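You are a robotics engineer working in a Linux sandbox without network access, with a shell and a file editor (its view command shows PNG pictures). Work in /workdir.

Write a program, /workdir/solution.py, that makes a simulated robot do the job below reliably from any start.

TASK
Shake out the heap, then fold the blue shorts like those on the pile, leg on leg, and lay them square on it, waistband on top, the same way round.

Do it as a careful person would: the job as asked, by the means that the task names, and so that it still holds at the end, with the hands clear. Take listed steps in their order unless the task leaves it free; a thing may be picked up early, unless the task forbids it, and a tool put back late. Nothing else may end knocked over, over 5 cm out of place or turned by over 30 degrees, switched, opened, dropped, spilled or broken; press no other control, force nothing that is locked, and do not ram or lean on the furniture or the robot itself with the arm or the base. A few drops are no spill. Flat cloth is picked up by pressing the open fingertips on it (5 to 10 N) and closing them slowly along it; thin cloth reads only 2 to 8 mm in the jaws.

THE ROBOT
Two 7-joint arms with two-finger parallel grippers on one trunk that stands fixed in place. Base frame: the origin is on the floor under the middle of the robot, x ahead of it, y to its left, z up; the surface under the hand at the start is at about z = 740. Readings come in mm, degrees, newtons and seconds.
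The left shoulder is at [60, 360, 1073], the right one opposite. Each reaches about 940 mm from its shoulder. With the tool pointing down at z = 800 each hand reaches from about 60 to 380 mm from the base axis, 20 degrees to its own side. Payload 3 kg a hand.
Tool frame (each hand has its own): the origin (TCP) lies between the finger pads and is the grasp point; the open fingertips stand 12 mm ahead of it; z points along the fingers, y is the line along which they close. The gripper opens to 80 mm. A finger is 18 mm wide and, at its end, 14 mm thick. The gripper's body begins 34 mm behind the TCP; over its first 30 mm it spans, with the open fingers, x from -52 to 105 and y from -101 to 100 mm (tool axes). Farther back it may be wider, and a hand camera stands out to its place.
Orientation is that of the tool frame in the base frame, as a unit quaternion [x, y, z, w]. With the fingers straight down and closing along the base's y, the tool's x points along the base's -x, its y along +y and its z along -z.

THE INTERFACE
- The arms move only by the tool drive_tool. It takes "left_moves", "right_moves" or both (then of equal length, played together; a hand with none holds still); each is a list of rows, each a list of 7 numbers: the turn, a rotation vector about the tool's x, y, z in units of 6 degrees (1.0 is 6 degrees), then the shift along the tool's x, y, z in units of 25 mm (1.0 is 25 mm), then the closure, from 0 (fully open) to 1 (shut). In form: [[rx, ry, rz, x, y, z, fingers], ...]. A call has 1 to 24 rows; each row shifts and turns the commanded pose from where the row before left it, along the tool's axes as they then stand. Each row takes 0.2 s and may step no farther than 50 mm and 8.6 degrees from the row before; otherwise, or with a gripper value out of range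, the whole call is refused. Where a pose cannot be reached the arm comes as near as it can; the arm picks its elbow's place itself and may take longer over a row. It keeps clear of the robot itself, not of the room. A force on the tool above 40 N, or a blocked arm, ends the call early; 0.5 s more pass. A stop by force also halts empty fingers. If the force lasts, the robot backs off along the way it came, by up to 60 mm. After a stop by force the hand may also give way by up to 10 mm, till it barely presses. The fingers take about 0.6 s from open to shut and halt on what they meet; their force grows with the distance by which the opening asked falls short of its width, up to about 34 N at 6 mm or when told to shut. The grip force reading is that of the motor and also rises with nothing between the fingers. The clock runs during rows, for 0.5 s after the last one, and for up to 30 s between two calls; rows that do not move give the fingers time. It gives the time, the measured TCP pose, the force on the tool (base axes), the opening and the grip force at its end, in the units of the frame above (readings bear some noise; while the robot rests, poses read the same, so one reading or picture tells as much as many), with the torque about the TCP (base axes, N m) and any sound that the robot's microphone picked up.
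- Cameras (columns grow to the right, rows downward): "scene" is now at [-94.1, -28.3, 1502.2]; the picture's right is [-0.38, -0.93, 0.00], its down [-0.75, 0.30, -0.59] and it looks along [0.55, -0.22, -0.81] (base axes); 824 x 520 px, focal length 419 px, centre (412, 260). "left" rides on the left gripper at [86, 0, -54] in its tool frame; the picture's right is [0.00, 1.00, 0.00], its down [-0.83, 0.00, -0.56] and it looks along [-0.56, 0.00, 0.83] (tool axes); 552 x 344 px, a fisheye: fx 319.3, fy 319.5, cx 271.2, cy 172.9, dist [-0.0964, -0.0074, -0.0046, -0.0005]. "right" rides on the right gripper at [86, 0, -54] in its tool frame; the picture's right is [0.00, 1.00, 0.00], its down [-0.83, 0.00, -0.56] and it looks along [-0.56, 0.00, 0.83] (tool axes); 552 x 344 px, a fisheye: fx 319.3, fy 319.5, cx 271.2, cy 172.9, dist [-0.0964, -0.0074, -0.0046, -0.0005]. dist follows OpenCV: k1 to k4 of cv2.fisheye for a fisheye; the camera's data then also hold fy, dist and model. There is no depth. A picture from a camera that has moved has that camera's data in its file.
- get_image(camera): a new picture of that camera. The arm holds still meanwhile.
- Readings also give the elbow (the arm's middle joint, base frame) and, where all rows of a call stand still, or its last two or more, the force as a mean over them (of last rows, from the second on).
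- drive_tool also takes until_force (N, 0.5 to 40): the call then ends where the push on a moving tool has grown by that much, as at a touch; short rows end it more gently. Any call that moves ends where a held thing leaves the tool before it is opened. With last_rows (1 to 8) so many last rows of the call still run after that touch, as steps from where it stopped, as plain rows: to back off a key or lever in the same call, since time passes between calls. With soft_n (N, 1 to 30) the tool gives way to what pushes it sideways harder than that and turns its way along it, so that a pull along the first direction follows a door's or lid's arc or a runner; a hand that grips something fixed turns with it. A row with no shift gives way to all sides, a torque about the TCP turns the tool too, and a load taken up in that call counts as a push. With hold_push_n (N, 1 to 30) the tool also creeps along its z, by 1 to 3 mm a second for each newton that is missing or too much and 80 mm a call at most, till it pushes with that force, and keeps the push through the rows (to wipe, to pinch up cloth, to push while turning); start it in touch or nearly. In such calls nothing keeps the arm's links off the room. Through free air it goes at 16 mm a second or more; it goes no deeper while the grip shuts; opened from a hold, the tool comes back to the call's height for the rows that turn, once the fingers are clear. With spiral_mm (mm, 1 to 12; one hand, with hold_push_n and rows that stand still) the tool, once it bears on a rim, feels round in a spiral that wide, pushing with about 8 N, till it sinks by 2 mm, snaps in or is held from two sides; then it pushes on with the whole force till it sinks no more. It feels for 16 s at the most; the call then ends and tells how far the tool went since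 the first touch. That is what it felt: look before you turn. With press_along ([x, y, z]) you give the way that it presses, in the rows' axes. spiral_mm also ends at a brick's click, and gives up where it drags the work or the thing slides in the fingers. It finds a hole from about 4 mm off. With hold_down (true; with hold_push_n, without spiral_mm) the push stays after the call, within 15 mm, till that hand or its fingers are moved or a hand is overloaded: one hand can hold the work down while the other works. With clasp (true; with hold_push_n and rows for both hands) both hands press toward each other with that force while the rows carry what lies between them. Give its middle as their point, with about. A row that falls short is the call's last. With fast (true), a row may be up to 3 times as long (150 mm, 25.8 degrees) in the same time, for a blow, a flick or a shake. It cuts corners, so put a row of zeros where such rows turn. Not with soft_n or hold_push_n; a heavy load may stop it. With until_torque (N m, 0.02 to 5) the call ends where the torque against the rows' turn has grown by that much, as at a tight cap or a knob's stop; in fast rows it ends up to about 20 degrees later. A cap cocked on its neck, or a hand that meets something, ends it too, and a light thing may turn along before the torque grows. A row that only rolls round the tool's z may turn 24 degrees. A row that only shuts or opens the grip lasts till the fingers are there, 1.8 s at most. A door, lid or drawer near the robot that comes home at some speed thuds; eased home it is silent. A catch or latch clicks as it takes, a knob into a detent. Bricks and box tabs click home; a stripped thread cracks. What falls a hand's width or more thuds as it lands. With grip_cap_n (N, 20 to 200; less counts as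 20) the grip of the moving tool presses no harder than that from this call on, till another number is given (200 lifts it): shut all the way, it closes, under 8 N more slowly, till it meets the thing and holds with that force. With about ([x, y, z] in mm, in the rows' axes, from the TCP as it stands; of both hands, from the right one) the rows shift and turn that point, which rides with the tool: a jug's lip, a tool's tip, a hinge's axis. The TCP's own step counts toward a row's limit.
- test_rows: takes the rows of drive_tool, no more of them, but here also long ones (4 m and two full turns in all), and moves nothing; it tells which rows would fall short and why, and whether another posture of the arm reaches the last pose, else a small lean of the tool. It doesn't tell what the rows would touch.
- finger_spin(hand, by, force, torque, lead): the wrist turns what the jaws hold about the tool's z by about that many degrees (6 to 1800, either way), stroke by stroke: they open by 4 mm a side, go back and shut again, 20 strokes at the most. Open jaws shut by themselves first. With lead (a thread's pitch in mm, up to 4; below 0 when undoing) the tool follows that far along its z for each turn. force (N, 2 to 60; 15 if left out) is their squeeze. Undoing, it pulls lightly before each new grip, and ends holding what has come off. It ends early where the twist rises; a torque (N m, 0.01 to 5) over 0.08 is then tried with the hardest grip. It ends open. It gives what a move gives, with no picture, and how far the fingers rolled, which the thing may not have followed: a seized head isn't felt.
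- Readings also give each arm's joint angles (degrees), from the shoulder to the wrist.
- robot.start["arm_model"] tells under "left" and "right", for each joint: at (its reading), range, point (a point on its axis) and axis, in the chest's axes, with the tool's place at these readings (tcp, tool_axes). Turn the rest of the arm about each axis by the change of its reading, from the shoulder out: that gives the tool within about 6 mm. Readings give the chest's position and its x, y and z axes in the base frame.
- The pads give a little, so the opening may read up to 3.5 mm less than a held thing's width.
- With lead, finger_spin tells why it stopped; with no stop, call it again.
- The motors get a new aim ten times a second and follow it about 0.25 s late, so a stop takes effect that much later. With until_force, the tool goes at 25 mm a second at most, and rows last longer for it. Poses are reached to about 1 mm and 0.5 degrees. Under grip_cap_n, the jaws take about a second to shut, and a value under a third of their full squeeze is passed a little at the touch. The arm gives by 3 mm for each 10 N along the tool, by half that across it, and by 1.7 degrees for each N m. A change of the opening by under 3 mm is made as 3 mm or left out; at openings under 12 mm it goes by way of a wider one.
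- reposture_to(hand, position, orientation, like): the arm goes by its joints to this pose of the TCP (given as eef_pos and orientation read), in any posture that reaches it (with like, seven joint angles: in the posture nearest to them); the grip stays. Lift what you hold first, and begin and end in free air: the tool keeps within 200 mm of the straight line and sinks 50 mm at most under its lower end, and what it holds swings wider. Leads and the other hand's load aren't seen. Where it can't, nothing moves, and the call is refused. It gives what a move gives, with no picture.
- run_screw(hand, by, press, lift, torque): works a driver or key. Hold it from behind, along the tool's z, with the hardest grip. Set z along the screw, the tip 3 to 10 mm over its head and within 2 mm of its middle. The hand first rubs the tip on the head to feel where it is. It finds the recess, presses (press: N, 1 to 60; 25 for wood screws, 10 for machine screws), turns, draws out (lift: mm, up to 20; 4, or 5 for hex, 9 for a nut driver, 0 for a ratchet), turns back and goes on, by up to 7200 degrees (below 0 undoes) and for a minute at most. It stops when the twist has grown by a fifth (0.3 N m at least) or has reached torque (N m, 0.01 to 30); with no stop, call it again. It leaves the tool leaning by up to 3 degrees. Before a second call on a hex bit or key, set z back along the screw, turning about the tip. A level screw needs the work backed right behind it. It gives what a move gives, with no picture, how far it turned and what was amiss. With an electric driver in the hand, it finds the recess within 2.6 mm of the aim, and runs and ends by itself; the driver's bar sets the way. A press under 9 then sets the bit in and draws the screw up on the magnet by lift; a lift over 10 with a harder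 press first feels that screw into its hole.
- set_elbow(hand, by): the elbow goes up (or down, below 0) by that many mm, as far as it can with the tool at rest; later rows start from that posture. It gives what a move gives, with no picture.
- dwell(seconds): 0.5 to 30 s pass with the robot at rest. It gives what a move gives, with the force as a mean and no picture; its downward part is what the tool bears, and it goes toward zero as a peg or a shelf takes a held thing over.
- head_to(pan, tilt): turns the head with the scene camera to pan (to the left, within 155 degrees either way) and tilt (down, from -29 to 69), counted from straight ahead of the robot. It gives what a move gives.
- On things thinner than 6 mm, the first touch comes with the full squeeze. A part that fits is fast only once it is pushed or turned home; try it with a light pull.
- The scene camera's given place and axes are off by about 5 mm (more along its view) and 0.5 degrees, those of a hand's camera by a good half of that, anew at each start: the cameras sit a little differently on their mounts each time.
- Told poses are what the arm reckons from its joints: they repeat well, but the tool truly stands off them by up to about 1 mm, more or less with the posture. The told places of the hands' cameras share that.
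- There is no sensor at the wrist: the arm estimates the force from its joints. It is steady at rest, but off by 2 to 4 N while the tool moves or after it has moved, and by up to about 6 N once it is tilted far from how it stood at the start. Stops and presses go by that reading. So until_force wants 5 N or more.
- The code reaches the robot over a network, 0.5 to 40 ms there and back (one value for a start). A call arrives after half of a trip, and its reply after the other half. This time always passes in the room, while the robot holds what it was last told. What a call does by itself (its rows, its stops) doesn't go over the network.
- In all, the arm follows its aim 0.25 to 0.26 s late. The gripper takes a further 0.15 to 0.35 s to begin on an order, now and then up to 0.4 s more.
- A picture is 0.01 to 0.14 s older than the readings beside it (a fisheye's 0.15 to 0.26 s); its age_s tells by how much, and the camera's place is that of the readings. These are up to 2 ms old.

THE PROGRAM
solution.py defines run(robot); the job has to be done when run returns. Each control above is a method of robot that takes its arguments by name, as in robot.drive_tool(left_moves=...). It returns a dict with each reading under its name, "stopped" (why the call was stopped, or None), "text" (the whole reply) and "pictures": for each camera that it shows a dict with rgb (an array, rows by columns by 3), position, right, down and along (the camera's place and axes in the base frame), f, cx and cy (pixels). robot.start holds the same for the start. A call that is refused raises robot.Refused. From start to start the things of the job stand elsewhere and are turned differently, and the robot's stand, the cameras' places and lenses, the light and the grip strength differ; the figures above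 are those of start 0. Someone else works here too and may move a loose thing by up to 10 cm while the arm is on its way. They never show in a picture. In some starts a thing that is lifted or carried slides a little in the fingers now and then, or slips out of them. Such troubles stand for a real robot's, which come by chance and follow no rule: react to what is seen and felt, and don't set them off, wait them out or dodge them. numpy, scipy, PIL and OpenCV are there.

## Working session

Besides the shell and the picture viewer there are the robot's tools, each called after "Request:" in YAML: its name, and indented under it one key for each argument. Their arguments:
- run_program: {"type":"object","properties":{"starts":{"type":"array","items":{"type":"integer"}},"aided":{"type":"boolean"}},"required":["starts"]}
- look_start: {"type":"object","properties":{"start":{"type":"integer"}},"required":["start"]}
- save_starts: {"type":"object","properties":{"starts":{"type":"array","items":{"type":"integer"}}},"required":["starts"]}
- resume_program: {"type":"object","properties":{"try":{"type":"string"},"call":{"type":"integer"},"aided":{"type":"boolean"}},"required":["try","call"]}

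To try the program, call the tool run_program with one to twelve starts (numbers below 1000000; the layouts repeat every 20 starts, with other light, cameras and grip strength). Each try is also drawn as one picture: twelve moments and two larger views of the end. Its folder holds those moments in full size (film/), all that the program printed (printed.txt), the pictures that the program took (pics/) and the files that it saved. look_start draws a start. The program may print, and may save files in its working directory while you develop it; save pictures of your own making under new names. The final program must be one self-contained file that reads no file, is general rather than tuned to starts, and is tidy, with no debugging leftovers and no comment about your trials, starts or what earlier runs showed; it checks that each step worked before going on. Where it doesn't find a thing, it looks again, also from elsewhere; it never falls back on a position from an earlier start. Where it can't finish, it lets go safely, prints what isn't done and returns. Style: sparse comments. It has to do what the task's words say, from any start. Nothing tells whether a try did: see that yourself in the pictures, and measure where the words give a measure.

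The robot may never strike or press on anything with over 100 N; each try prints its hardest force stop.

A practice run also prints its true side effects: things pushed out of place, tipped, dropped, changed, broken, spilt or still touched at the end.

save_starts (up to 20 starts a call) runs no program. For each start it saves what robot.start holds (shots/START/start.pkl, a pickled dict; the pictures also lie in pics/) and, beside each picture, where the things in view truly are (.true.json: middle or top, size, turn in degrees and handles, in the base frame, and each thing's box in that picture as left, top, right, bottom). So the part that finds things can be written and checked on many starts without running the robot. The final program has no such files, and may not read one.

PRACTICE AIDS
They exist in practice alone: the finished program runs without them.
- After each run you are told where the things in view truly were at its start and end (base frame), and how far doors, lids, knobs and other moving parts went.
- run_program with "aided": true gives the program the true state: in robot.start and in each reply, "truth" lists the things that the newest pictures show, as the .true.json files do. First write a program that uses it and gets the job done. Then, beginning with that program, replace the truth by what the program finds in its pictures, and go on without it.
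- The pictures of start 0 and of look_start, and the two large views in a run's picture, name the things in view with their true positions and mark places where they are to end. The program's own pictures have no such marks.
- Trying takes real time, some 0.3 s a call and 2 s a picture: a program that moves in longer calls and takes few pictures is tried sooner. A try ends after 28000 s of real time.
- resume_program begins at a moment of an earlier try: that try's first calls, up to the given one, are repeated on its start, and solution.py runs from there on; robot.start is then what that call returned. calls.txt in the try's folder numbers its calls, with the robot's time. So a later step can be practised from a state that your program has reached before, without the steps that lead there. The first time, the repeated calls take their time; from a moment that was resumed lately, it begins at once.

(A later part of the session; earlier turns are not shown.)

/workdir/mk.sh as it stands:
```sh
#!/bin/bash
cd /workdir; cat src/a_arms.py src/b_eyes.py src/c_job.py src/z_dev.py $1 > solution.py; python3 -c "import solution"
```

View /workdir/tmp/o.png

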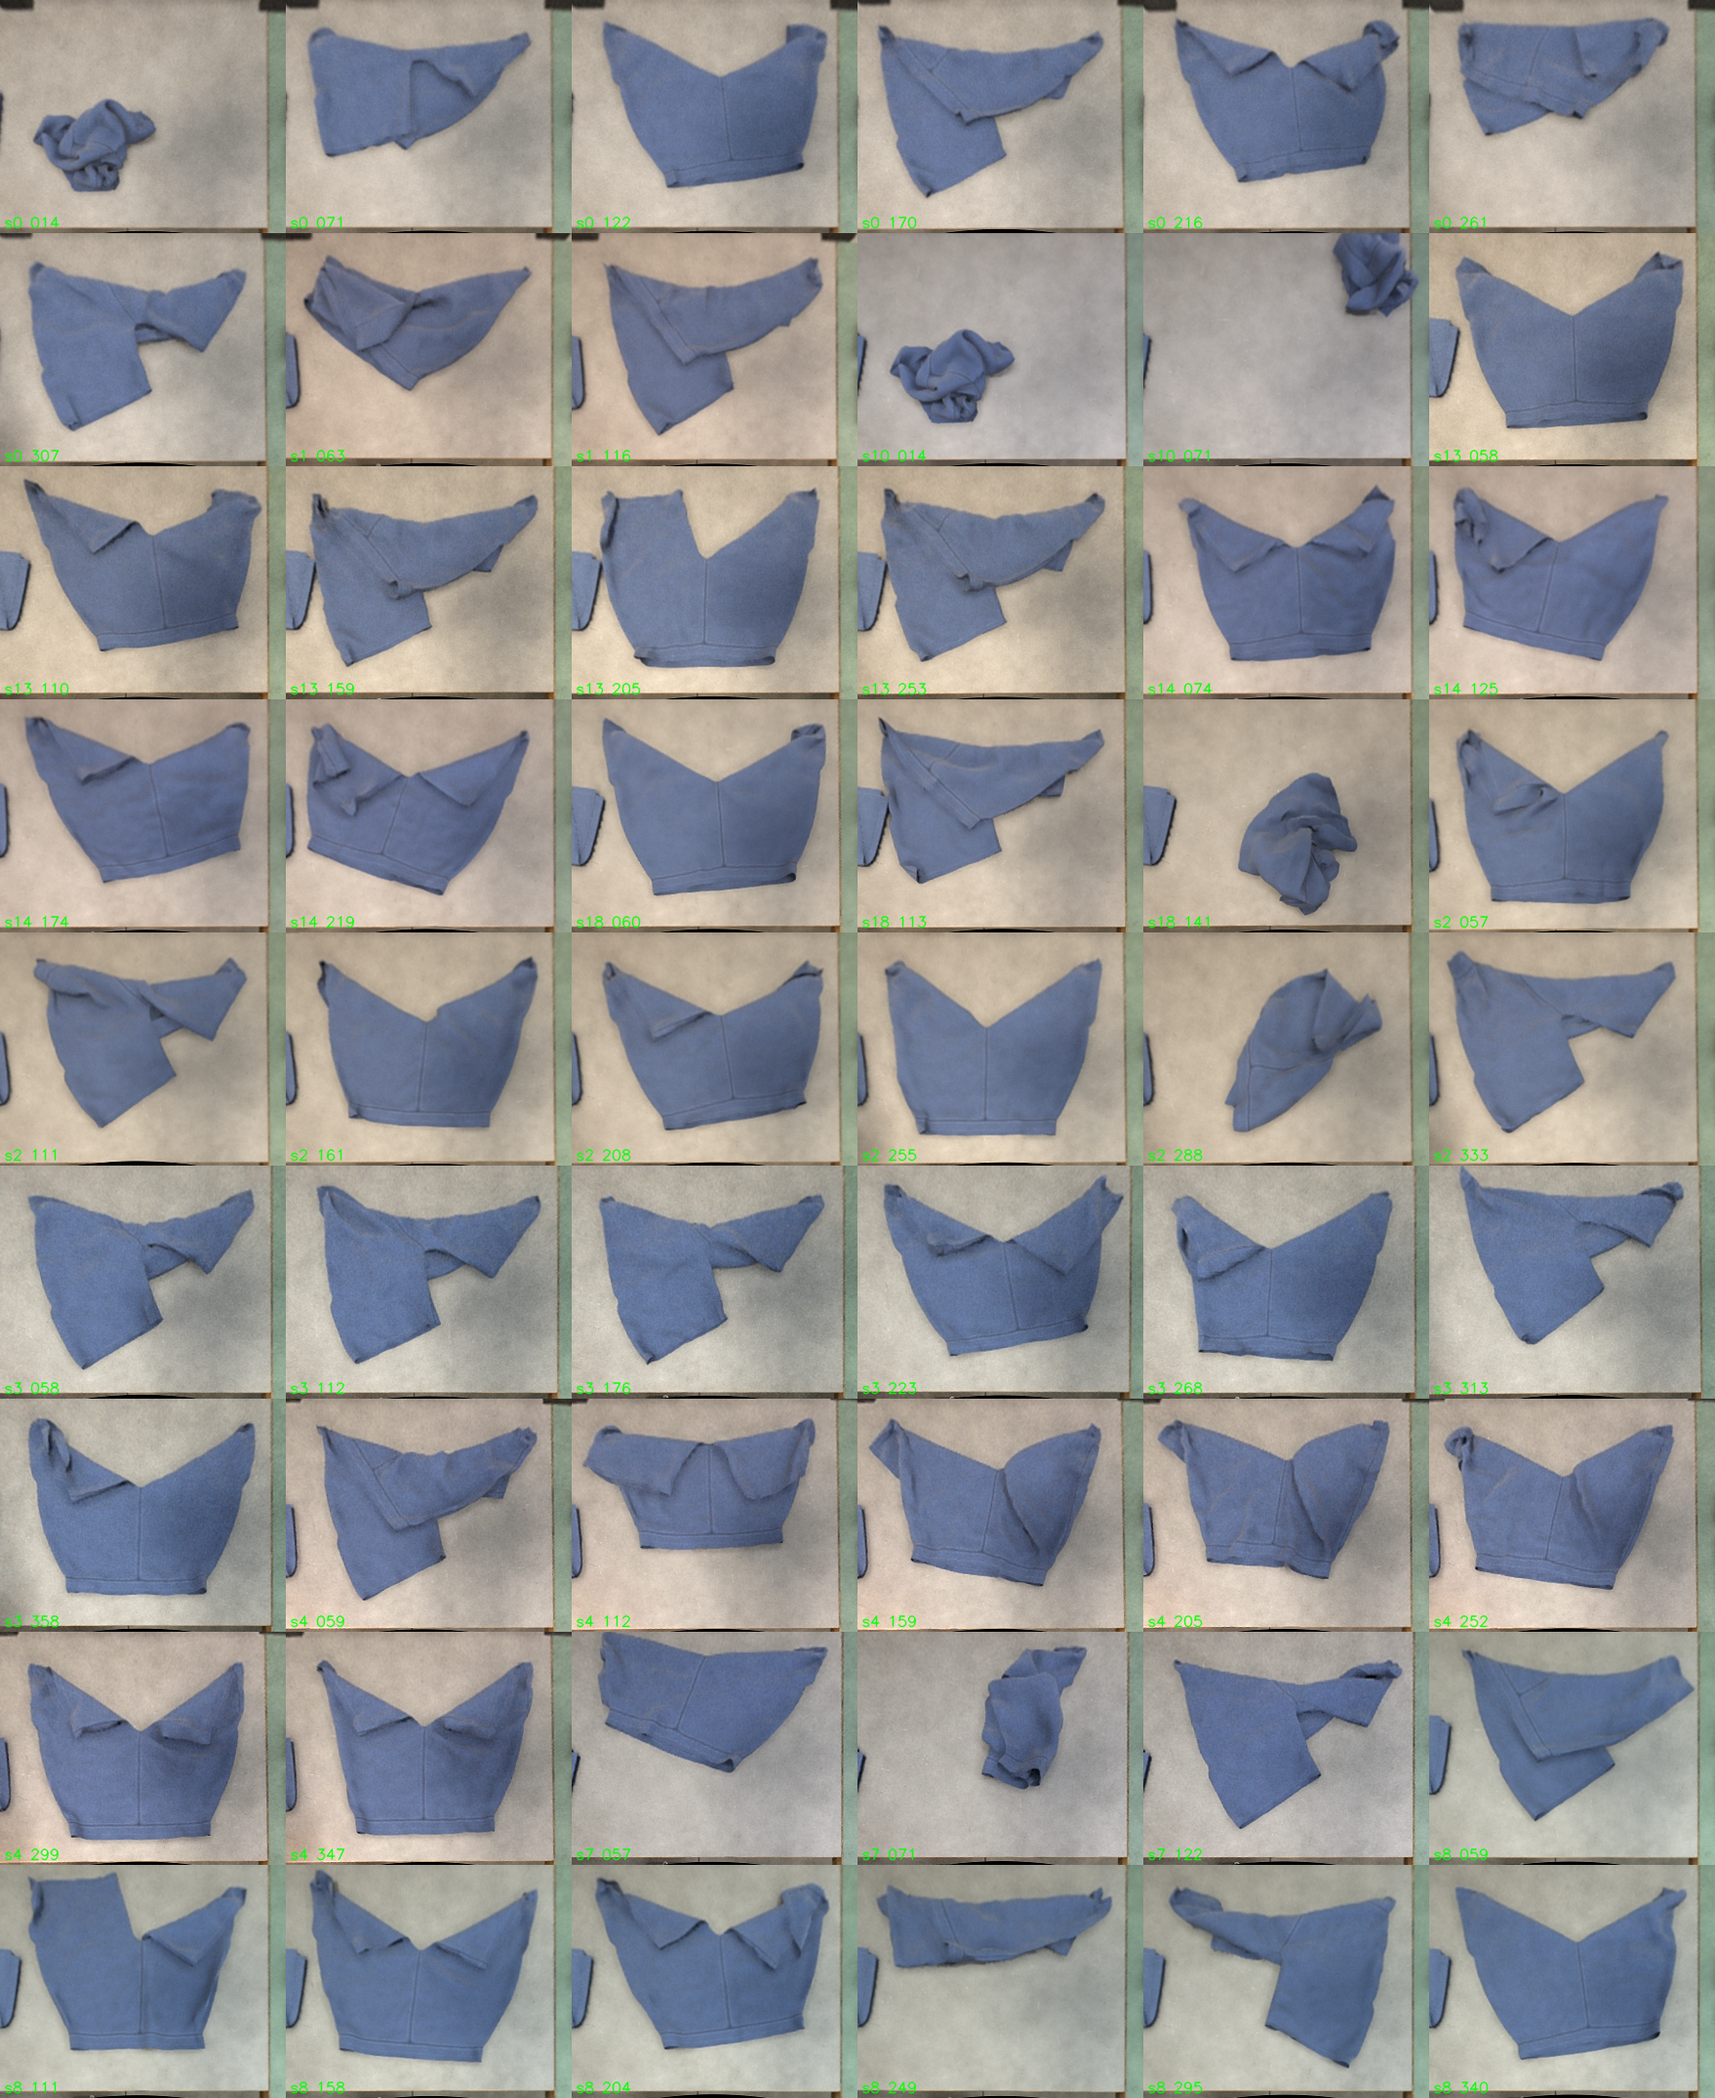

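```bash
cd /workdir/src; cat mk.sh; cat a_arms.py; cat z_dev.py
```

```text
"""Shake out a heap of shorts, fold them leg on leg and lay them on the pile."""
from itertools import permutations

import cv2
import numpy as np
from scipy.ndimage import gaussian_filter1d, maximum_filter1d
from scipy.spatial.transform import Rotation

HANDS = ("left", "right")
SHOULDER = {"left": np.array([60.0, 360, 1073]), "right": np.array([60.0, -360, 1073])}
WRIST_RANGE = (255, 702)
TABLE = 740
TOUCH = TABLE + 16  # TCP height with the fingertips on flat cloth
UP = np.array([0, 0, 1.0])


class Setback(Exception):
    """A step did not work; the job goes on from a new look."""


def unit(v):
    return np.asarray(v, float) / max(np.linalg.norm(v), 1e-9)


def heading(v):
    return float(np.degrees(np.arctan2(v[1], v[0])))


def towards(degrees):
    return np.array([np.cos(np.radians(degrees)), np.sin(np.radians(degrees))])


def left_of(v):
    return np.array([-v[1], v[0]])


def above(xy, z):
    return np.array([xy[0], xy[1], z], float)


def turn(axis, degrees):
    return Rotation.from_euler(axis, degrees, degrees=True).as_matrix()


def down(yaw=0, lean=0, roll=0):
    """Fingers down, closing along y; lean tips them forward, roll to the left."""
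    return turn("z", yaw) @ turn("y", -lean) @ turn("x", roll) @ np.diag([-1.0, 1, -1])


def rotation_between(a, b):
    return Rotation.from_matrix(a.T @ b).as_rotvec(degrees=True)


def wrist_distance(hand, position, frame):
    arm = position - 207 * frame[:, 2] - SHOULDER[hand]
    along = arm @ frame[:, 2]
    return np.hypot(along, np.sqrt(max(arm @ arm - along ** 2, 0)) - 88)


def within_reach(hand, position, frame):
    """The frame, tilted just as much as the arm needs to get there."""
    nearest, farthest = WRIST_RANGE
    distance = wrist_distance(hand, position, frame)
    if nearest <= distance <= farthest:
        return frame
    sign = 1 if distance > farthest else -1
    axis = sign * unit(np.cross(-UP, position - SHOULDER[hand]))
    low, high = 0.0, np.radians(50 if sign > 0 else 35)
    for _ in range(10):
        middle = (low + high) / 2
        distance = wrist_distance(hand, position, Rotation.from_rotvec(axis * middle).as_matrix() @ frame)
        if distance > farthest if sign > 0 else distance < nearest:
            low = middle
        else:
            high = middle
    return Rotation.from_rotvec(axis * high).as_matrix() @ frame


def upright(hand, xy, yaw, roll=0):
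    """The least lean about the closing line that reaches the table at xy, or None."""
    for lean in sorted(range(-20, 21, 2), key=abs):
        frame = down(yaw, lean, roll)
        if WRIST_RANGE[0] <= wrist_distance(hand, above(xy, TOUCH), frame) <= WRIST_RANGE[1]:
            return frame
    return None


def reachable(hand, position, frame):
    tilted = within_reach(hand, position, frame)
    return np.linalg.norm(rotation_between(frame, tilted)) < 24


def opened(width):
    return 1 - width / 80


class Arms:
    """Moves the hands through waypoints (position, frame, closure); None keeps a value."""

    def __init__(self, robot):
        self.robot = robot
        self.state = robot.start
        self.closure = {hand: float(self.width(hand) < 15) for hand in HANDS}

    def at(self, hand):
        return np.array(self.state[hand + "_eef_pos"], float)

    def frame(self, hand):
        return Rotation.from_quat(self.state[hand + "_orientation"]).as_matrix()

    def width(self, hand):
        return self.state[hand + "_width"]

    def holds(self, hand):
        return self.closure[hand] == 1 and 1 < self.width(hand) < 30

    def span(self):
        return float(np.linalg.norm(self.at("left") - self.at("right")))

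    def picture(self, hand):
        return self.robot.get_image(camera=hand)["pictures"][hand]

    def raise_elbow(self, hand):
        try:
            self.state = self.robot.set_elbow(hand=hand, by=200)
        except self.robot.Refused:
            pass

    def play(self, tracks, **options):
        """Runs the rows; True if an until_force ended them."""
        held = [hand for hand in HANDS if self.holds(hand)]
        for first in range(0, len(next(iter(tracks.values()))), 24):
            moves = {}
            for hand, track in tracks.items():
                position, frame, rows = self.at(hand), self.frame(hand), []
                for goal, goal_frame, closure in track[first:first + 24]:
                    shift = frame.T @ (goal - position) / 25
                    rows.append([float(v) for v in (*rotation_between(frame, goal_frame) / 6, *shift, closure)])
                    position, frame = goal, goal_frame
                moves[hand + "_moves"] = rows
            try:
                self.state = self.robot.drive_tool(**moves, **options)
            except self.robot.Refused as refusal:
                raise Setback(f"a move was refused: {refusal}")
            for hand in tracks:
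                self.closure[hand] = moves[hand + "_moves"][-1][6]
            for hand in held:
                if self.closure[hand] == 1 and not self.holds(hand):
                    raise Setback(f"the cloth slipped from the {hand} hand")
            if self.state["stopped"]:
                if "until_force" in options:
                    return True
                raise Setback(f"a move was stopped: {self.state['stopped']}")
            for hand, track in tracks.items():
                error = self.at(hand) - track[first:first + 24][-1][0]
                if np.linalg.norm(error[:2] if "hold_push_n" in options else error) > 20:
                    raise Setback(f"the {hand} hand fell short")
        return False

    def move(self, step=47, rest=0, **options):
        ways = {hand: options.pop(hand) for hand in HANDS if hand in options}
        ways = {hand: way if isinstance(way, list) else [way] for hand, way in ways.items()}
        if step > 49:
            options["fast"] = True
        most = 22 if step > 49 else 8
        start = {hand: (self.at(hand), self.frame(hand), self.closure[hand]) for hand in ways}
        last, tracks = dict(start), {hand: [] for hand in ways}
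        for leg in range(max(map(len, ways.values()))):
            goal = {}
            for hand, way in ways.items():
                given = (*way[min(leg, len(way) - 1)], None, None)
                position, frame, closure = (old if new is None else new for old, new in zip(start[hand], given))
                goal[hand] = (np.array(position, float), frame, closure)
            count = max(1, *(int(np.ceil(max(np.linalg.norm(goal[h][0] - start[h][0]) / step,
                                             np.linalg.norm(rotation_between(start[h][1], goal[h][1])) / most)))
                             for h in ways))
            shares, done = list(np.arange(count, 0, -1) / count), 0.0
            while shares:
                row = {hand: self.between(hand, start[hand], goal[hand], shares[-1]) for hand in ways}
                turned = max(np.linalg.norm(rotation_between(last[hand][1], row[hand][1])) for hand in ways)
                if turned > most + 0.3 and shares[-1] - done > 1e-3:
                    shares.append((done + shares[-1]) / 2)
                    continue
                done, last = shares.pop(), row
                for hand in ways:
                    tracks[hand].append(row[hand])
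            start = goal
        return self.play({hand: track + track[-1:] * rest for hand, track in tracks.items()}, **options)

    @staticmethod
    def between(hand, start, goal, share):
        position = start[0] + share * (goal[0] - start[0])
        frame = start[1] @ Rotation.from_rotvec(share * rotation_between(start[1], goal[1]), degrees=True).as_matrix()
        closure = goal[2] if share == 1 else start[2] + share * (goal[2] - start[2])
        return position, within_reach(hand, position, frame), closure

    def move_pair(self, middles, span, **options):
        """Carries an edge that hangs between the hands, across the robot's front."""
        side = np.array([0, span / 2, 0])
        return self.move(left=[(middle + side, down(-90)) for middle in np.array(middles, float)],
                         right=[(middle - side, down(90)) for middle in np.array(middles, float)], **options)

    def press_and_shut(self, hands):
        """Presses the open fingertips on the cloth and closes them slowly along it."""
        for _ in range(4):
            self.play({hand: [(self.at(hand), self.frame(hand), self.closure[hand])] * 3 for hand in hands},
                      hold_push_n=8)
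            if all(self.state[hand + "_ft_force"][2] > 5 for hand in hands):
                break
        self.play({hand: [(self.at(hand), self.frame(hand), closure)
                          for closure in np.linspace(self.closure[hand], 1, 6)[1:]] for hand in hands}, hold_push_n=8)


def _note(s): open("log.txt", "a").write(s + "\n")
_f = lambda v: "[" + " ".join(f"{x:.0f}" for x in v) + "]"
def _line(arms, tag):
    r = arms.state
    s = f"{tag} t={r['clock']:.0f} n={_N[0]}"
    for h in HANDS:
        s += f" {h[0].upper()}{_f(r[h + '_eef_pos'])} w{r[h + '_width']:.1f} F{_f(r[h + '_ft_force'])}"
    for t in r.get("truth", []) or []:
        if t.get("name", "").startswith("blue"):
            s += " | " + " ".join(_f(c) for c in t["own_corners"]) + f" o{t['lies_open']} top{t['top_z']:.0f}"
            for h in HANDS:
                if arms.holds(h):
                    d = np.linalg.norm(np.array(t["own_corners"]) - arms.at(h), axis=1)
                    s += f" {h[0].upper()}={['h0', 'h1', 'w1', 'w0'][d.argmin()]}+{d.min():.0f}"
    _note(s)
_N = [0]
Job.note = lambda self, text: _line(self.arms, text)
_play = Arms.play
def _logged_play(self, tracks, **kw):
    try:
        return _play(self, tracks, **kw)
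    except Setback as e:
        _line(self, "SETBACK " + str(e)[:90] + " goal " + " ".join(_f(t[-1][0]) for t in tracks.values()))
        raise
    finally:
        extra = [l for l in self.state["text"].split("\n") if not l.startswith(("stops so", "left_", "right_", "chest", "head", "clock", "truth", "left joints", "right joints"))]
        if extra: _note(f"   note t={self.state['clock']} {str(extra)[:300]}")
        if "hold_push_n" in kw: _line(self, "pinch")
Arms.play = _logged_play
class _Counting:
    def __init__(self, robot): self._r = robot
    def __getattr__(self, name):
        v = getattr(self._r, name)
        if name in ("start", "Refused"): return v
        def call(**kw):
            out = v(**kw); _N[0] += 1
            return out
        return call
_run = run
def run(robot):
    (_experiment if "_experiment" in globals() else _run)(_Counting(robot))cat: mk.sh: No such file or directory
```

```bash
cd /workdir/src; cat b_eyes.py
```

```text
BENCH = (225, 880, -690, 440)
WAIST = 380


def project(picture, points):
    rays = points - np.asarray(picture["position"])
    x, y, z = (rays @ np.asarray(picture[axis]) for axis in ("right", "down", "along"))
    radius = np.hypot(x, y) + 1e-9
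    angle = np.arctan2(radius, z)
    bent = angle * np.polyval([*picture["dist"][::-1], 1], angle ** 2)
    scale = np.where(angle < 0.92, bent, 10) / radius
    return np.stack([picture["cx"] + picture["f"] * scale * x, picture["cy"] + picture["fy"] * scale * y], -1)


class View:
    """A hand camera's picture, laid out on a level plane."""

    def __init__(self, picture, box=BENCH, z=TABLE + 4, cell=2.0):
        self.cell = cell
        self.xy = np.stack(np.meshgrid(np.arange(box[0], box[1], cell), np.arange(box[2], box[3], cell),
                                       indexing="ij"), -1)
        pixels = project(picture, np.dstack([self.xy, np.full(self.xy.shape[:2], z)])).astype(np.float32)
        rgb = cv2.GaussianBlur(picture["rgb"].astype(np.float32), (0, 0), 0.9)
        self.rgb = cv2.remap(rgb, pixels[..., 0], pixels[..., 1], cv2.INTER_LINEAR)
        rows, columns = rgb.shape[:2]
        self.seen = ((pixels >= 1) & (pixels <= (columns - 2, rows - 2))).all(-1)
        logs = np.log(self.rgb + 4)
        self.tint = logs[..., 2:] - logs[..., :2]

    def table_tint(self):
        x, y = self.xy[..., 0], self.xy[..., 1]
        tints = self.tint[self.seen & (x > 280) & (x < 850) & (y > -600) & (y < 410) & (self.rgb.min(-1) > 35)]
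        return np.median(tints[tints[:, 0] <= np.percentile(tints[:, 0], 50)], axis=0)

    def blue(self, table_tint):
        mask = (self.tint - table_tint > (0.22, 0.13)).all(-1) & self.seen & (self.rgb.max(-1) > 10)
        kernel = np.ones((3, 3), np.uint8)
        mask = cv2.morphologyEx(mask.astype(np.uint8), cv2.MORPH_OPEN, kernel)
        return cv2.morphologyEx(mask, cv2.MORPH_CLOSE, kernel) > 0

    def inside(self, polygon, margin=0):
        mask = np.zeros(self.seen.shape, np.uint8)
        cells = np.round((polygon - self.xy[0, 0]) / self.cell)[:, ::-1].astype(np.int32)
        cv2.fillPoly(mask, [cells], 1)
        if margin:
            cv2.polylines(mask, [cells], True, int(margin > 0), int(2 * abs(margin) / self.cell))
        return mask > 0

    def shapes(self, mask, least=3000):
        """The patches of a mask, the largest first."""
        contours, _ = cv2.findContours(mask.astype(np.uint8), cv2.RETR_EXTERNAL, cv2.CHAIN_APPROX_NONE)
        found = [Shape(self, contour[:, 0, ::-1] * self.cell + self.xy[0, 0]) for contour in contours
                 if cv2.contourArea(contour) * self.cell ** 2 > least]
        return sorted(found, key=lambda shape: -shape.area)


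class Shape:
    """A patch of cloth in base x and y; its outline runs anticlockwise in steps of STEP."""

    STEP = 2.0

    def __init__(self, view, contour):
        self.view, self.mask = view, view.inside(contour)
        self.points = view.xy[self.mask]
        self.area = len(self.points) * view.cell ** 2
        self.middle = self.points.mean(0)
        if cv2.contourArea(contour.astype(np.float32), oriented=True) < 0:
            contour = contour[::-1]
        ring = gaussian_filter1d(contour, 3 / view.cell, axis=0, mode="wrap")
        ring = np.vstack([ring, ring[:1]])
        run = np.r_[0, np.cumsum(np.linalg.norm(np.diff(ring, axis=0), axis=1))]
        steps = np.arange(0, run[-1], self.STEP)
        self.outline = np.stack([np.interp(steps, run, ring[:, axis]) for axis in (0, 1)], -1)

    def rim(self, index):
        return self.outline[index % len(self.outline)]

    def extreme(self, direction, where=slice(None)):
        points = self.outline[where]
        reach = points @ unit(direction)
        return points[reach > reach.max() - 1.5].mean(0)

    def farthest_from(self, point):
        return self.outline[np.argmax(np.linalg.norm(self.outline - point, axis=1))]

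    def pointing(self, tip):
        """The way a tip of the shape points."""
        return unit(tip - self.points[np.linalg.norm(self.points - tip, axis=1) < 60].mean(0))

    def thickest(self):
        depth = cv2.distanceTransform(np.pad(self.mask, 1).astype(np.uint8), cv2.DIST_L2, 5)[1:-1, 1:-1]
        return self.view.xy[np.unravel_index(np.argmax(depth), depth.shape)]

    def corners(self):
        """Outline index -> degrees turned, for each convex corner."""
        ring = self.outline @ (1, 1j)
        turned = np.angle((np.roll(ring, -14) - ring) / (ring - np.roll(ring, 14)), deg=True)
        peaks = (turned > 35) & (turned == maximum_filter1d(turned, 21, mode="wrap"))
        return {index: turned[index] for index in np.flatnonzero(peaks)}

    def straight_side(self, facing, spread=25):
        """Outward normal of the longest straight side that faces about that heading."""
        normals = towards(facing + np.arange(-spread, spread, 0.5)).T
        reach = self.outline @ normals.T
        gaps = np.percentile(reach, 97, axis=0) - reach
        return normals[np.argmax(np.exp(-(gaps / 4) ** 2).sum(0))]

    def reach(self, origin, along, outward, steps):
        """How far the shape reaches outward, at each of those steps along a line."""
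        s, t = (self.points - origin) @ along, (self.points - origin) @ outward
        return np.array([t[np.abs(s - step) < 3].max(initial=-999) for step in steps])


class Grip:
    """A place to pinch: a point of an edge, and that edge's outward direction.

    With side 1 or -1 the point is the corner that ends the edge on its left or right; with side 0 it is a tip.
    The TCP goes depth inside the edge."""

    def __init__(self, point, outward, side=None, depth=0, opening=50, roll=0):
        self.point, self.outward, self.side = np.array(point, float), unit(outward), side
        self.depth, self.opening, self.roll = depth, opening, roll

    def place(self, shape):
        """The point of this shape's edge to take, or None if the shape does not fit."""
        along = left_of(self.outward)
        near = shape.points[np.linalg.norm(shape.points - self.point, axis=1) < 55]
        if len(near) * shape.view.cell ** 2 < 300:
            return None
        point = self.point
        if self.side is not None:
            reach = near @ unit(self.outward + self.side * along)
            point = near[reach > reach.max() - (2 if self.side else 20)].mean(0) - 22 * self.side * along
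        strip = near[np.abs((near - point) @ along) < 8]
        if not len(strip):
            return None
        point = point + self.outward * ((strip - point) @ self.outward).max()
        return point if np.linalg.norm(point - self.point) < 48 else None


def tip_grip(shape, tip):
    return Grip(tip, shape.pointing(tip), 0, depth=8, opening=54)


def find_waistband(shape, facing):
    """Grips for both ends of a waist-long side that faces that way, in outline order; or None."""
    corners, found = shape.corners(), []
    for first, last in permutations(corners, 2):
        length = (last - first) % len(shape.outline) * shape.STEP
        chord = shape.rim(last) - shape.rim(first)
        if 270 < length < 425 and np.linalg.norm(chord) > 0.88 * length and -left_of(unit(chord)) @ facing > 0.75:
            found.append((min(corners[first], 90) + min(corners[last], 90) - abs(length - WAIST) / 2, first, last))
    if not found:
        return None
    _, first, last = max(found)
    return (Grip(shape.rim(first), left_of(shape.rim(first + 5) - shape.rim(first + 35)), -1),
            Grip(shape.rim(last), left_of(shape.rim(last - 35) - shape.rim(last - 5)), 1))


def find_open_shorts(shape):
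    """Landmarks of shorts that lie open and flat with the waistband farthest, or None."""
    band = find_waistband(shape, towards(0))
    if band is None:
        return None
    waist = {-1: band[0].point, 1: band[1].point}
    left, middle = unit(waist[1] - waist[-1]), (waist[1] + waist[-1]) / 2
    legward = left_of(left)
    s, t = (shape.outline - middle) @ legward, (shape.outline - middle) @ left
    between = (s > 150) & (np.abs(t) < 60)
    if not between.any():
        return None
    crotch = shape.extreme(-legward, between)
    sizes = [np.linalg.norm(waist[1] - waist[-1]), (crotch - middle) @ legward, (crotch - middle) @ left, shape.area / 1000]
    hem = {}
    for side in (1, -1):
        leg = side * (shape.outline - crotch) @ left > 0
        hem[side] = shape.extreme(legward + 0.9 * side * left, leg)
        inner = shape.extreme(legward - 0.7 * side * left, leg)
        sizes += [np.linalg.norm(a - b) for a, b in ((hem[side], waist[side]), (hem[side], crotch), (hem[side], inner), (inner, crotch))]
    least = (335, 255, -25, 198, *(435, 310, 200, 130) * 2)
    most = (400, 305, 25, 250, *(495, 370, 275, 215) * 2)
    return {"waist": waist, "hem": hem, "left": left, "sizes": np.array(sizes),
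            "flat": np.all(np.less(least, sizes) & np.less(sizes, most))}


class Frame:
    """The upright box of folded cloth, squared to its straight left side."""

    def __init__(self, shape, left):
        self.shape, self.left, self.far = shape, left, -left_of(left)
        s, t = shape.outline @ self.far, shape.outline @ left
        side = np.median(t[t > t.max() - 12])
        near, far = (np.median(s[ends]) for ends in (s < s.min() + 14, s > s.max() - 14))
        self.corner = near * self.far + side * left
        self.depth, self.width = far - near, side - t.min()

    def at(self, ahead, across):
        """The point that far beyond the near edge and in from the left side."""
        return self.corner + ahead * self.far - across * self.left

    def widths(self, aheads):
        return self.shape.reach(self.corner, self.far, -self.left, aheads)


def find_doubled_shorts(shape):
    """The frame of shorts that lie leg on leg, waistband farthest and fold to the left; or None."""
    frame = Frame(shape, shape.straight_side(90))
    sizes = [frame.depth, shape.area / 1000, *frame.widths(frame.depth - np.array([25, 150, 245, 400]))]
    frame.sizes = np.array(sizes)
    least, most = (435, 100, 170, 225, 250, 285), (490, 130, 220, 280, 300, 335)
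    frame.ok = np.all(np.less(least, sizes) & np.less(sizes, most))
    return frame
```

```bash
cd /workdir/src; cat c_job.py; ls dev ../tmp; cat ../tmp/brief.py ../tmp/looks.py
```

```text
LOOK = ((320, -300, 1250), down(0, -2), 0)
PARK = ((390, 230, 1130), down(0, -4), 0)
PILE_TOP = TABLE + 32


def closing_yaw(hand, outward):
    """The yaw that closes the jaws along outward, with the wrist near its middle."""
    easy = -55 if hand == "left" else 55
    return (heading(outward) - easy + 180) % 180 - 90 + easy


class Job:
    def __init__(self, robot):
        self.arms = Arms(robot)
        self.tint = {}
        self.pile = None

    def view(self, hand, **where):
        """A new top view from that hand, and what is blue in it."""
        view = View(self.arms.picture(hand), **where)
        if hand not in self.tint:
            self.tint[hand] = view.table_tint()
        return view, view.blue(self.tint[hand])

    def cloth(self, hand, around=None, **where):
        if around is not None:
            where.update(box=(around[0] - 100, around[0] + 100, around[1] - 100, around[1] + 100), cell=1.0)
        view, blue = self.view(hand, **where)
        shapes = view.shapes(blue & ~view.inside(self.pile.shape.outline, 18), least=400)
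        if not shapes:
            raise Setback("the shorts are not in view")
        return shapes[0]

    def stand_back(self):
        arms = self.arms
        lift = {hand: above(arms.at(hand), max(arms.at(hand)[2], 880)) for hand in HANDS}
        arms.move(step=90, rest=1, left=[(lift["left"],), PARK], right=[(lift["right"],), (lift["right"] + 60 * UP,), LOOK])

    def find_pile(self):
        view, blue = self.view("left", z=PILE_TOP - 2, cell=1.5)
        shape = max(view.shapes(blue), key=lambda shape: shape.middle[1])
        self.pile = Frame(shape, unit(shape.straight_side(90) - left_of(shape.straight_side(180))))
        self.note(f"pile {self.pile.corner.round()} {heading(self.pile.far):.1f} {self.pile.depth:.0f} {self.pile.width:.0f}")

    def pinch(self, grips):
        """Takes an edge with each of these hands, after a close look at it."""
        arms = self.arms
        frames = {hand: upright(hand, grip.point, closing_yaw(hand, grip.outward), grip.roll) for hand, grip in grips.items()}
        if any(frame is None for frame in frames.values()):
            raise Setback("an edge lies out of reach")
        hover = {hand: (above(grip.point, TOUCH + 95), frames[hand], opened(grip.opening)) for hand, grip in grips.items()}
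        for hand in sorted(grips, reverse=True):
            arms.move(step=90, rest=1, **{hand: [(hover[hand][0] + 70 * UP, *hover[hand][1:]), hover[hand]]})
            if len(grips) > 1:
                arms.raise_elbow(hand)
        for deeper in (0, 8, 16):
            ways = {}
            for hand, grip in grips.items():
                if not arms.holds(hand):
                    point = grip.place(self.cloth(hand, around=grip.point))
                    if point is None:
                        raise Setback("the edge is not where it was seen")
                    point = point - grip.outward * (grip.depth + deeper)
                    ways[hand] = [(above(point, TOUCH + 50), frames[hand]), (above(point, TOUCH + 14),), (above(point, TOUCH + 3),)]
            arms.move(**ways)
            arms.press_and_shut(ways)
            empty = [hand for hand in grips if not arms.holds(hand)]
            if not empty:
                return
            arms.move(rest=1, **{hand: [(None, None, hover[hand][2]), hover[hand]] for hand in empty})
        raise Setback("the fingers did not catch the edge")

    def sweep_off(self, outwards, length=60):
        """Lets go, and strokes the edges that stood in the jaws flat."""
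        arms = self.arms
        arms.move(**{hand: (None, None, opened(16)) for hand in outwards})
        ways = {}
        for hand, outward in outwards.items():
            ends = [arms.at(hand) + above(stroke * outward, -2) for stroke in range(0, length + 1, 5)]
            ways[hand] = ([end for end in ends if reachable(hand, end, down())] or ends[:1])[-1],
        arms.move(step=12, **ways)

    def pick_heap(self, shape):
        arms = self.arms
        arms.move(step=90, right=(above(shape.thickest(), 1030), down(0), 0), rest=1)
        point = self.cloth("right", z=TABLE + 30).thickest()
        arms.move(right=[(above(point, 900),), (above(point, TOUCH + 50),)])
        arms.move(right=(above(point, TOUCH + 3),), step=5, until_force=6)
        arms.press_and_shut(["right"])
        if not arms.holds("right"):
            raise Setback("the fingers did not catch the heap")

    def shake_and_trail(self):
        """Shakes what the right hand holds and draws it out on the table; gives its free tip."""
        arms = self.arms
        top = np.array([430.0, -280, 1470])
        arms.move(step=90, right=[(arms.at("right") + 200 * UP,), (top, down(60))])
        arms.move(step=130, right=[(top + dz * UP,) for dz in (-120, 0) * 3])
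        arms.move(right=((360, -100, 1460),), rest=2)
        arms.move(right=((760, -550, 950), down(45)))
        arms.move(step=90, left=((335, -105, 1100), down(-48, 6), 0), rest=1)
        shape = self.cloth("left")
        return tip_grip(shape, shape.extreme(towards(132)))

    def string_out(self, shape):
        """The lowest tip of hanging cloth is a corner: takes the shorts by two of those."""
        arms = self.arms
        self.pick_heap(shape)
        for regrasps in range(4):
            tip = self.shake_and_trail()
            length = np.linalg.norm(tip.point - arms.at("right")[:2])
            self.note(f"trail {length:.0f} {tip.point.round()}")
            if length > 440 or regrasps == 3:
                return self.pinch({"left": tip})
            arms.move(step=70, left=PARK, right=((740, -520, 800),))
            arms.move(right=[(None, None, 0), ((740, -520, 940),)])
            self.pinch({"right": tip})

    def shake_and_lay(self, widest, farthest):
        """Shakes the shorts between both hands, then draws them over the table's front edge and lays them down."""
        arms = self.arms
        span = float(np.clip(arms.span() - 4, 270, widest))
        arms.move(**{hand: (above(arms.at(hand), max(arms.at(hand)[2], 900)),) for hand in HANDS})
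        arms.move_pair([(500, -280, 1310)], span, step=70)
        if span < widest - 10:
            taut = arms.move_pair([(500, -280, 1310)], widest, step=max((widest - span) / 46, 2), until_force=6)
            span = arms.span() - 6 * taut
        self.note(f"span {span:.0f}")
        arms.move_pair([(560, -280, 1350), (450, -280, 1280)] * 2, span, step=140)
        arms.move_pair([(185, -290, 1300)], span, rest=1)
        arms.move_pair([(185, -290, 1110)], span, rest=1)
        self.note("front")
        arms.move_pair([(430, -290, 1010), (farthest - 40, -290, 815), (farthest, -290, TOUCH + 9)], span)
        self.sweep_off({hand: towards(0) for hand in HANDS}, 40)

    def fold_legs(self, marks):
        """Turns the left half over onto the right half, by the ends of its side seam."""
        arms = self.arms
        self.pinch({"left": Grip(marks["hem"][1], marks["left"], 1), "right": Grip(marks["waist"][1], marks["left"], -1)})
        near = 335
        far = near + np.sqrt(min(arms.span() + 5, 415) ** 2 - 130 ** 2)
        arms.move(step=35, left=[(arms.at("left") + 110 * UP,), ((near, 165, 900), down())],
                  right=[(arms.at("right") + (0, 15, 70),), ((far, 50, 840), down())])
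        self.note("dragged")
        arms.move(step=35, rest=1, left=[((near, 25, 900),), ((near, -110, 870),), ((near - 10, -325, 830),)],
                  right=[((far, -30, 880),), ((far, -110, 875),), ((far, -205, 815),)])
        corners = {}
        for hand, offset, direction in (("left", (-20, -95), (-1, -1)), ("right", (18, -90), (1, -0.7))):
            expected = arms.at(hand)[:2] + offset
            shape = self.cloth(hand, around=expected)
            clear = shape.outline[:, 1] < arms.at(hand)[1] - 40
            corners[hand] = shape.extreme(direction, clear) if clear.any() else None
            if corners[hand] is None or np.linalg.norm(corners[hand] - expected) > 75:
                raise Setback("the lower leg is not where it should be")
        self.note(f"lower {corners['left'].round()} {corners['right'].round()}")
        ahead = towards(heading(corners["right"] - corners["left"]) - 15)
        ends = {"left": corners["left"] + 26 * ahead, "right": corners["right"] - 22 * ahead}
        arms.move(step=25, **{hand: (above(end + 36 * left_of(ahead), TOUCH + 11),) for hand, end in ends.items()})
        self.note("folded")
        self.sweep_off({hand: -left_of(ahead) for hand in HANDS})

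    def put_on_pile(self, doubled):
        """Lifts the doubled shorts at the cross fold and draws them onto the pile, legs underneath."""
        arms = self.arms
        self.find_pile()
        pile = self.pile
        ahead = doubled.depth - (pile.depth - 22)
        self.pinch({"left": Grip(doubled.at(ahead, 0), doubled.left, depth=10, opening=44, roll=-4),
                    "right": Grip(doubled.at(ahead, doubled.widths([ahead])[0]), -doubled.left, depth=19, opening=58, roll=4)})
        span = max(arms.span() - 10, 218)

        def carry(corners, yaw):
            across = above(towards(yaw - 90), 0)
            arms.move(step=35, left=[(corner, down(yaw, 0, -8)) for corner in corners],
                      right=[(corner + span * across, down(yaw, 0, 8)) for corner in corners])

        carry([arms.at("left") + (0, 0, 120), arms.at("left") + (60, 0, 340)], heading(doubled.far))
        self.note("lifted")
        carry([above(pile.at(ahead, 15), PILE_TOP + height) for ahead, height in
               ((pile.depth + 70, 330), (pile.depth + 70, 260), (75, 60), (28, 32))], heading(pile.far))
        self.note("laid")
        self.sweep_off({"left": pile.left, "right": -pile.left}, 50)

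    def note(self, text):
        pass

    def let_go(self):
        arms = self.arms
        holding = [hand for hand in HANDS if arms.holds(hand)]
        if holding:
            arms.move(**{hand: (above(arms.at(hand), max(arms.at(hand)[2], 900)),) for hand in holding})
        if len(holding) == 2:
            arms.move_pair([(560, -300, 830)], arms.span())
        elif holding:
            arms.move(**{holding[0]: ((560, -200 if holding[0] == "left" else -400, 830),)})
        arms.move(left=(None, None, 0), right=(None, None, 0))

    def work(self):
        self.stand_back()
        self.find_pile()
        done = None
        for _ in range(7):
            try:
                shape = self.cloth("right")
                marks, doubled = find_open_shorts(shape), find_doubled_shorts(shape)
                band = find_waistband(shape, towards(180))
                self.note(f"look {done} {marks and marks['sizes'].round().astype(int)} {doubled.sizes.round().astype(int) if done == 'legs' else ''}")
                if doubled.ok:
                    self.put_on_pile(doubled)
                    self.stand_back()
                    self.view("left")
                    self.note("end")
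                    return
                elif done == "legs":
                    return
                elif marks and marks["flat"]:
                    self.fold_legs(marks)
                    done = "legs"
                elif done == "waist":
                    self.pinch({hand: tip_grip(shape, shape.extreme(towards(way))) for hand, way in zip(HANDS, (130, -130))})
                    self.shake_and_lay(540, 765)
                    done = "hems"
                elif done and band:
                    self.pinch(dict(zip(HANDS, band)))
                    self.shake_and_lay(375, 730)
                    done = "waist"
                elif done == "tips":
                    tip = shape.extreme(towards(180))
                    tips = sorted((tip, shape.farthest_from(tip)), key=lambda point: -point[1])
                    self.pinch({hand: tip_grip(shape, point) for hand, point in zip(HANDS, tips)})
                    self.shake_and_lay(540, 765)
                    done = "hems"
                else:
                    self.string_out(shape)
                    self.shake_and_lay(540, 765)
                    done = "tips"
            except Setback as setback:
                print(setback)
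                done = None
                self.let_go()
            self.stand_back()
        self.cloth("right")


def run(robot):
    Job(robot).work()
../tmp:
all.png
brief.py
fake.py
kin.py
last.py
looks.py
marks.py
o.png
o2.png
pinches.py
util.py
import sys,glob,re
run=sys.argv[1]
for d in sorted(glob.glob(f'/workdir/runs/{run}_*'),key=lambda d:int(d.split('start')[1])):
    out=[]
    for l in open(d+'/log.txt'):
        w=l.split()
        n=re.search(r' n=(\d+)',l); n=n and n[1]
        g=' '.join(re.findall(r'[LR]=\S+',l)); ws='/'.join(x for x in re.findall(r' w(\S+) F',l) if float(x)<20)
        if w[0]=='look': out.append(f'\n   #{n} '+re.sub(r'\s+',' ',l[5:l.index(' t=')]))
        elif w[0]=='pinch' and ws: out.append(f'p({ws})')
        elif w[0] in('trail','span'): out.append(f'{w[0]}{w[1]}({g})')
        elif w[0]=='SETBACK': out.append(f'#{n} '+l[:l.index(' t=')])
        elif w[0]=='note' and 'as was asked' not in l: out.append(l.strip()[:150])
        elif w[0] in('end','lifted','laid'): out.append(f'{w[0]}#{n}({ws})')
    print(d.split('/')[-1],' '.join(out))
import sys,glob
from util import *
ims=[];lb=[]
run=sys.argv[1]; starts=sys.argv[2].split(',') if len(sys.argv)>2 and sys.argv[2] else [d.split('start')[1] for d in sorted(glob.glob(f'/workdir/runs/{run}_*'))]
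sel=sys.argv[3] if len(sys.argv)>3 else '1:'
for s in starts:
    prev=None; got=[]
    for f in sorted(glob.glob(f'/workdir/runs/{run}_start{s}/pics/*right.png')):
        p=loadpic(f)
        if p['position'][2]>1200 and p['position'][0]<300 and '/000' not in f:
            im=bright(ortho(p,745,230,850,-680,80,2.6,grid=False))
            if prev is not None and np.mean(np.abs(cv2.blur(im,(9,9)).astype(int)-cv2.blur(prev,(9,9)))>25)<.004: continue
            prev=im; got.append((im,f's{s} '+f[-13:-10]))
    for im,l in eval('got['+sel+']'): ims.append(im); lb.append(l)
sheet(ims,min(6,len(ims)),labels=lb)ls: cannot access 'dev': No such file or directory
```

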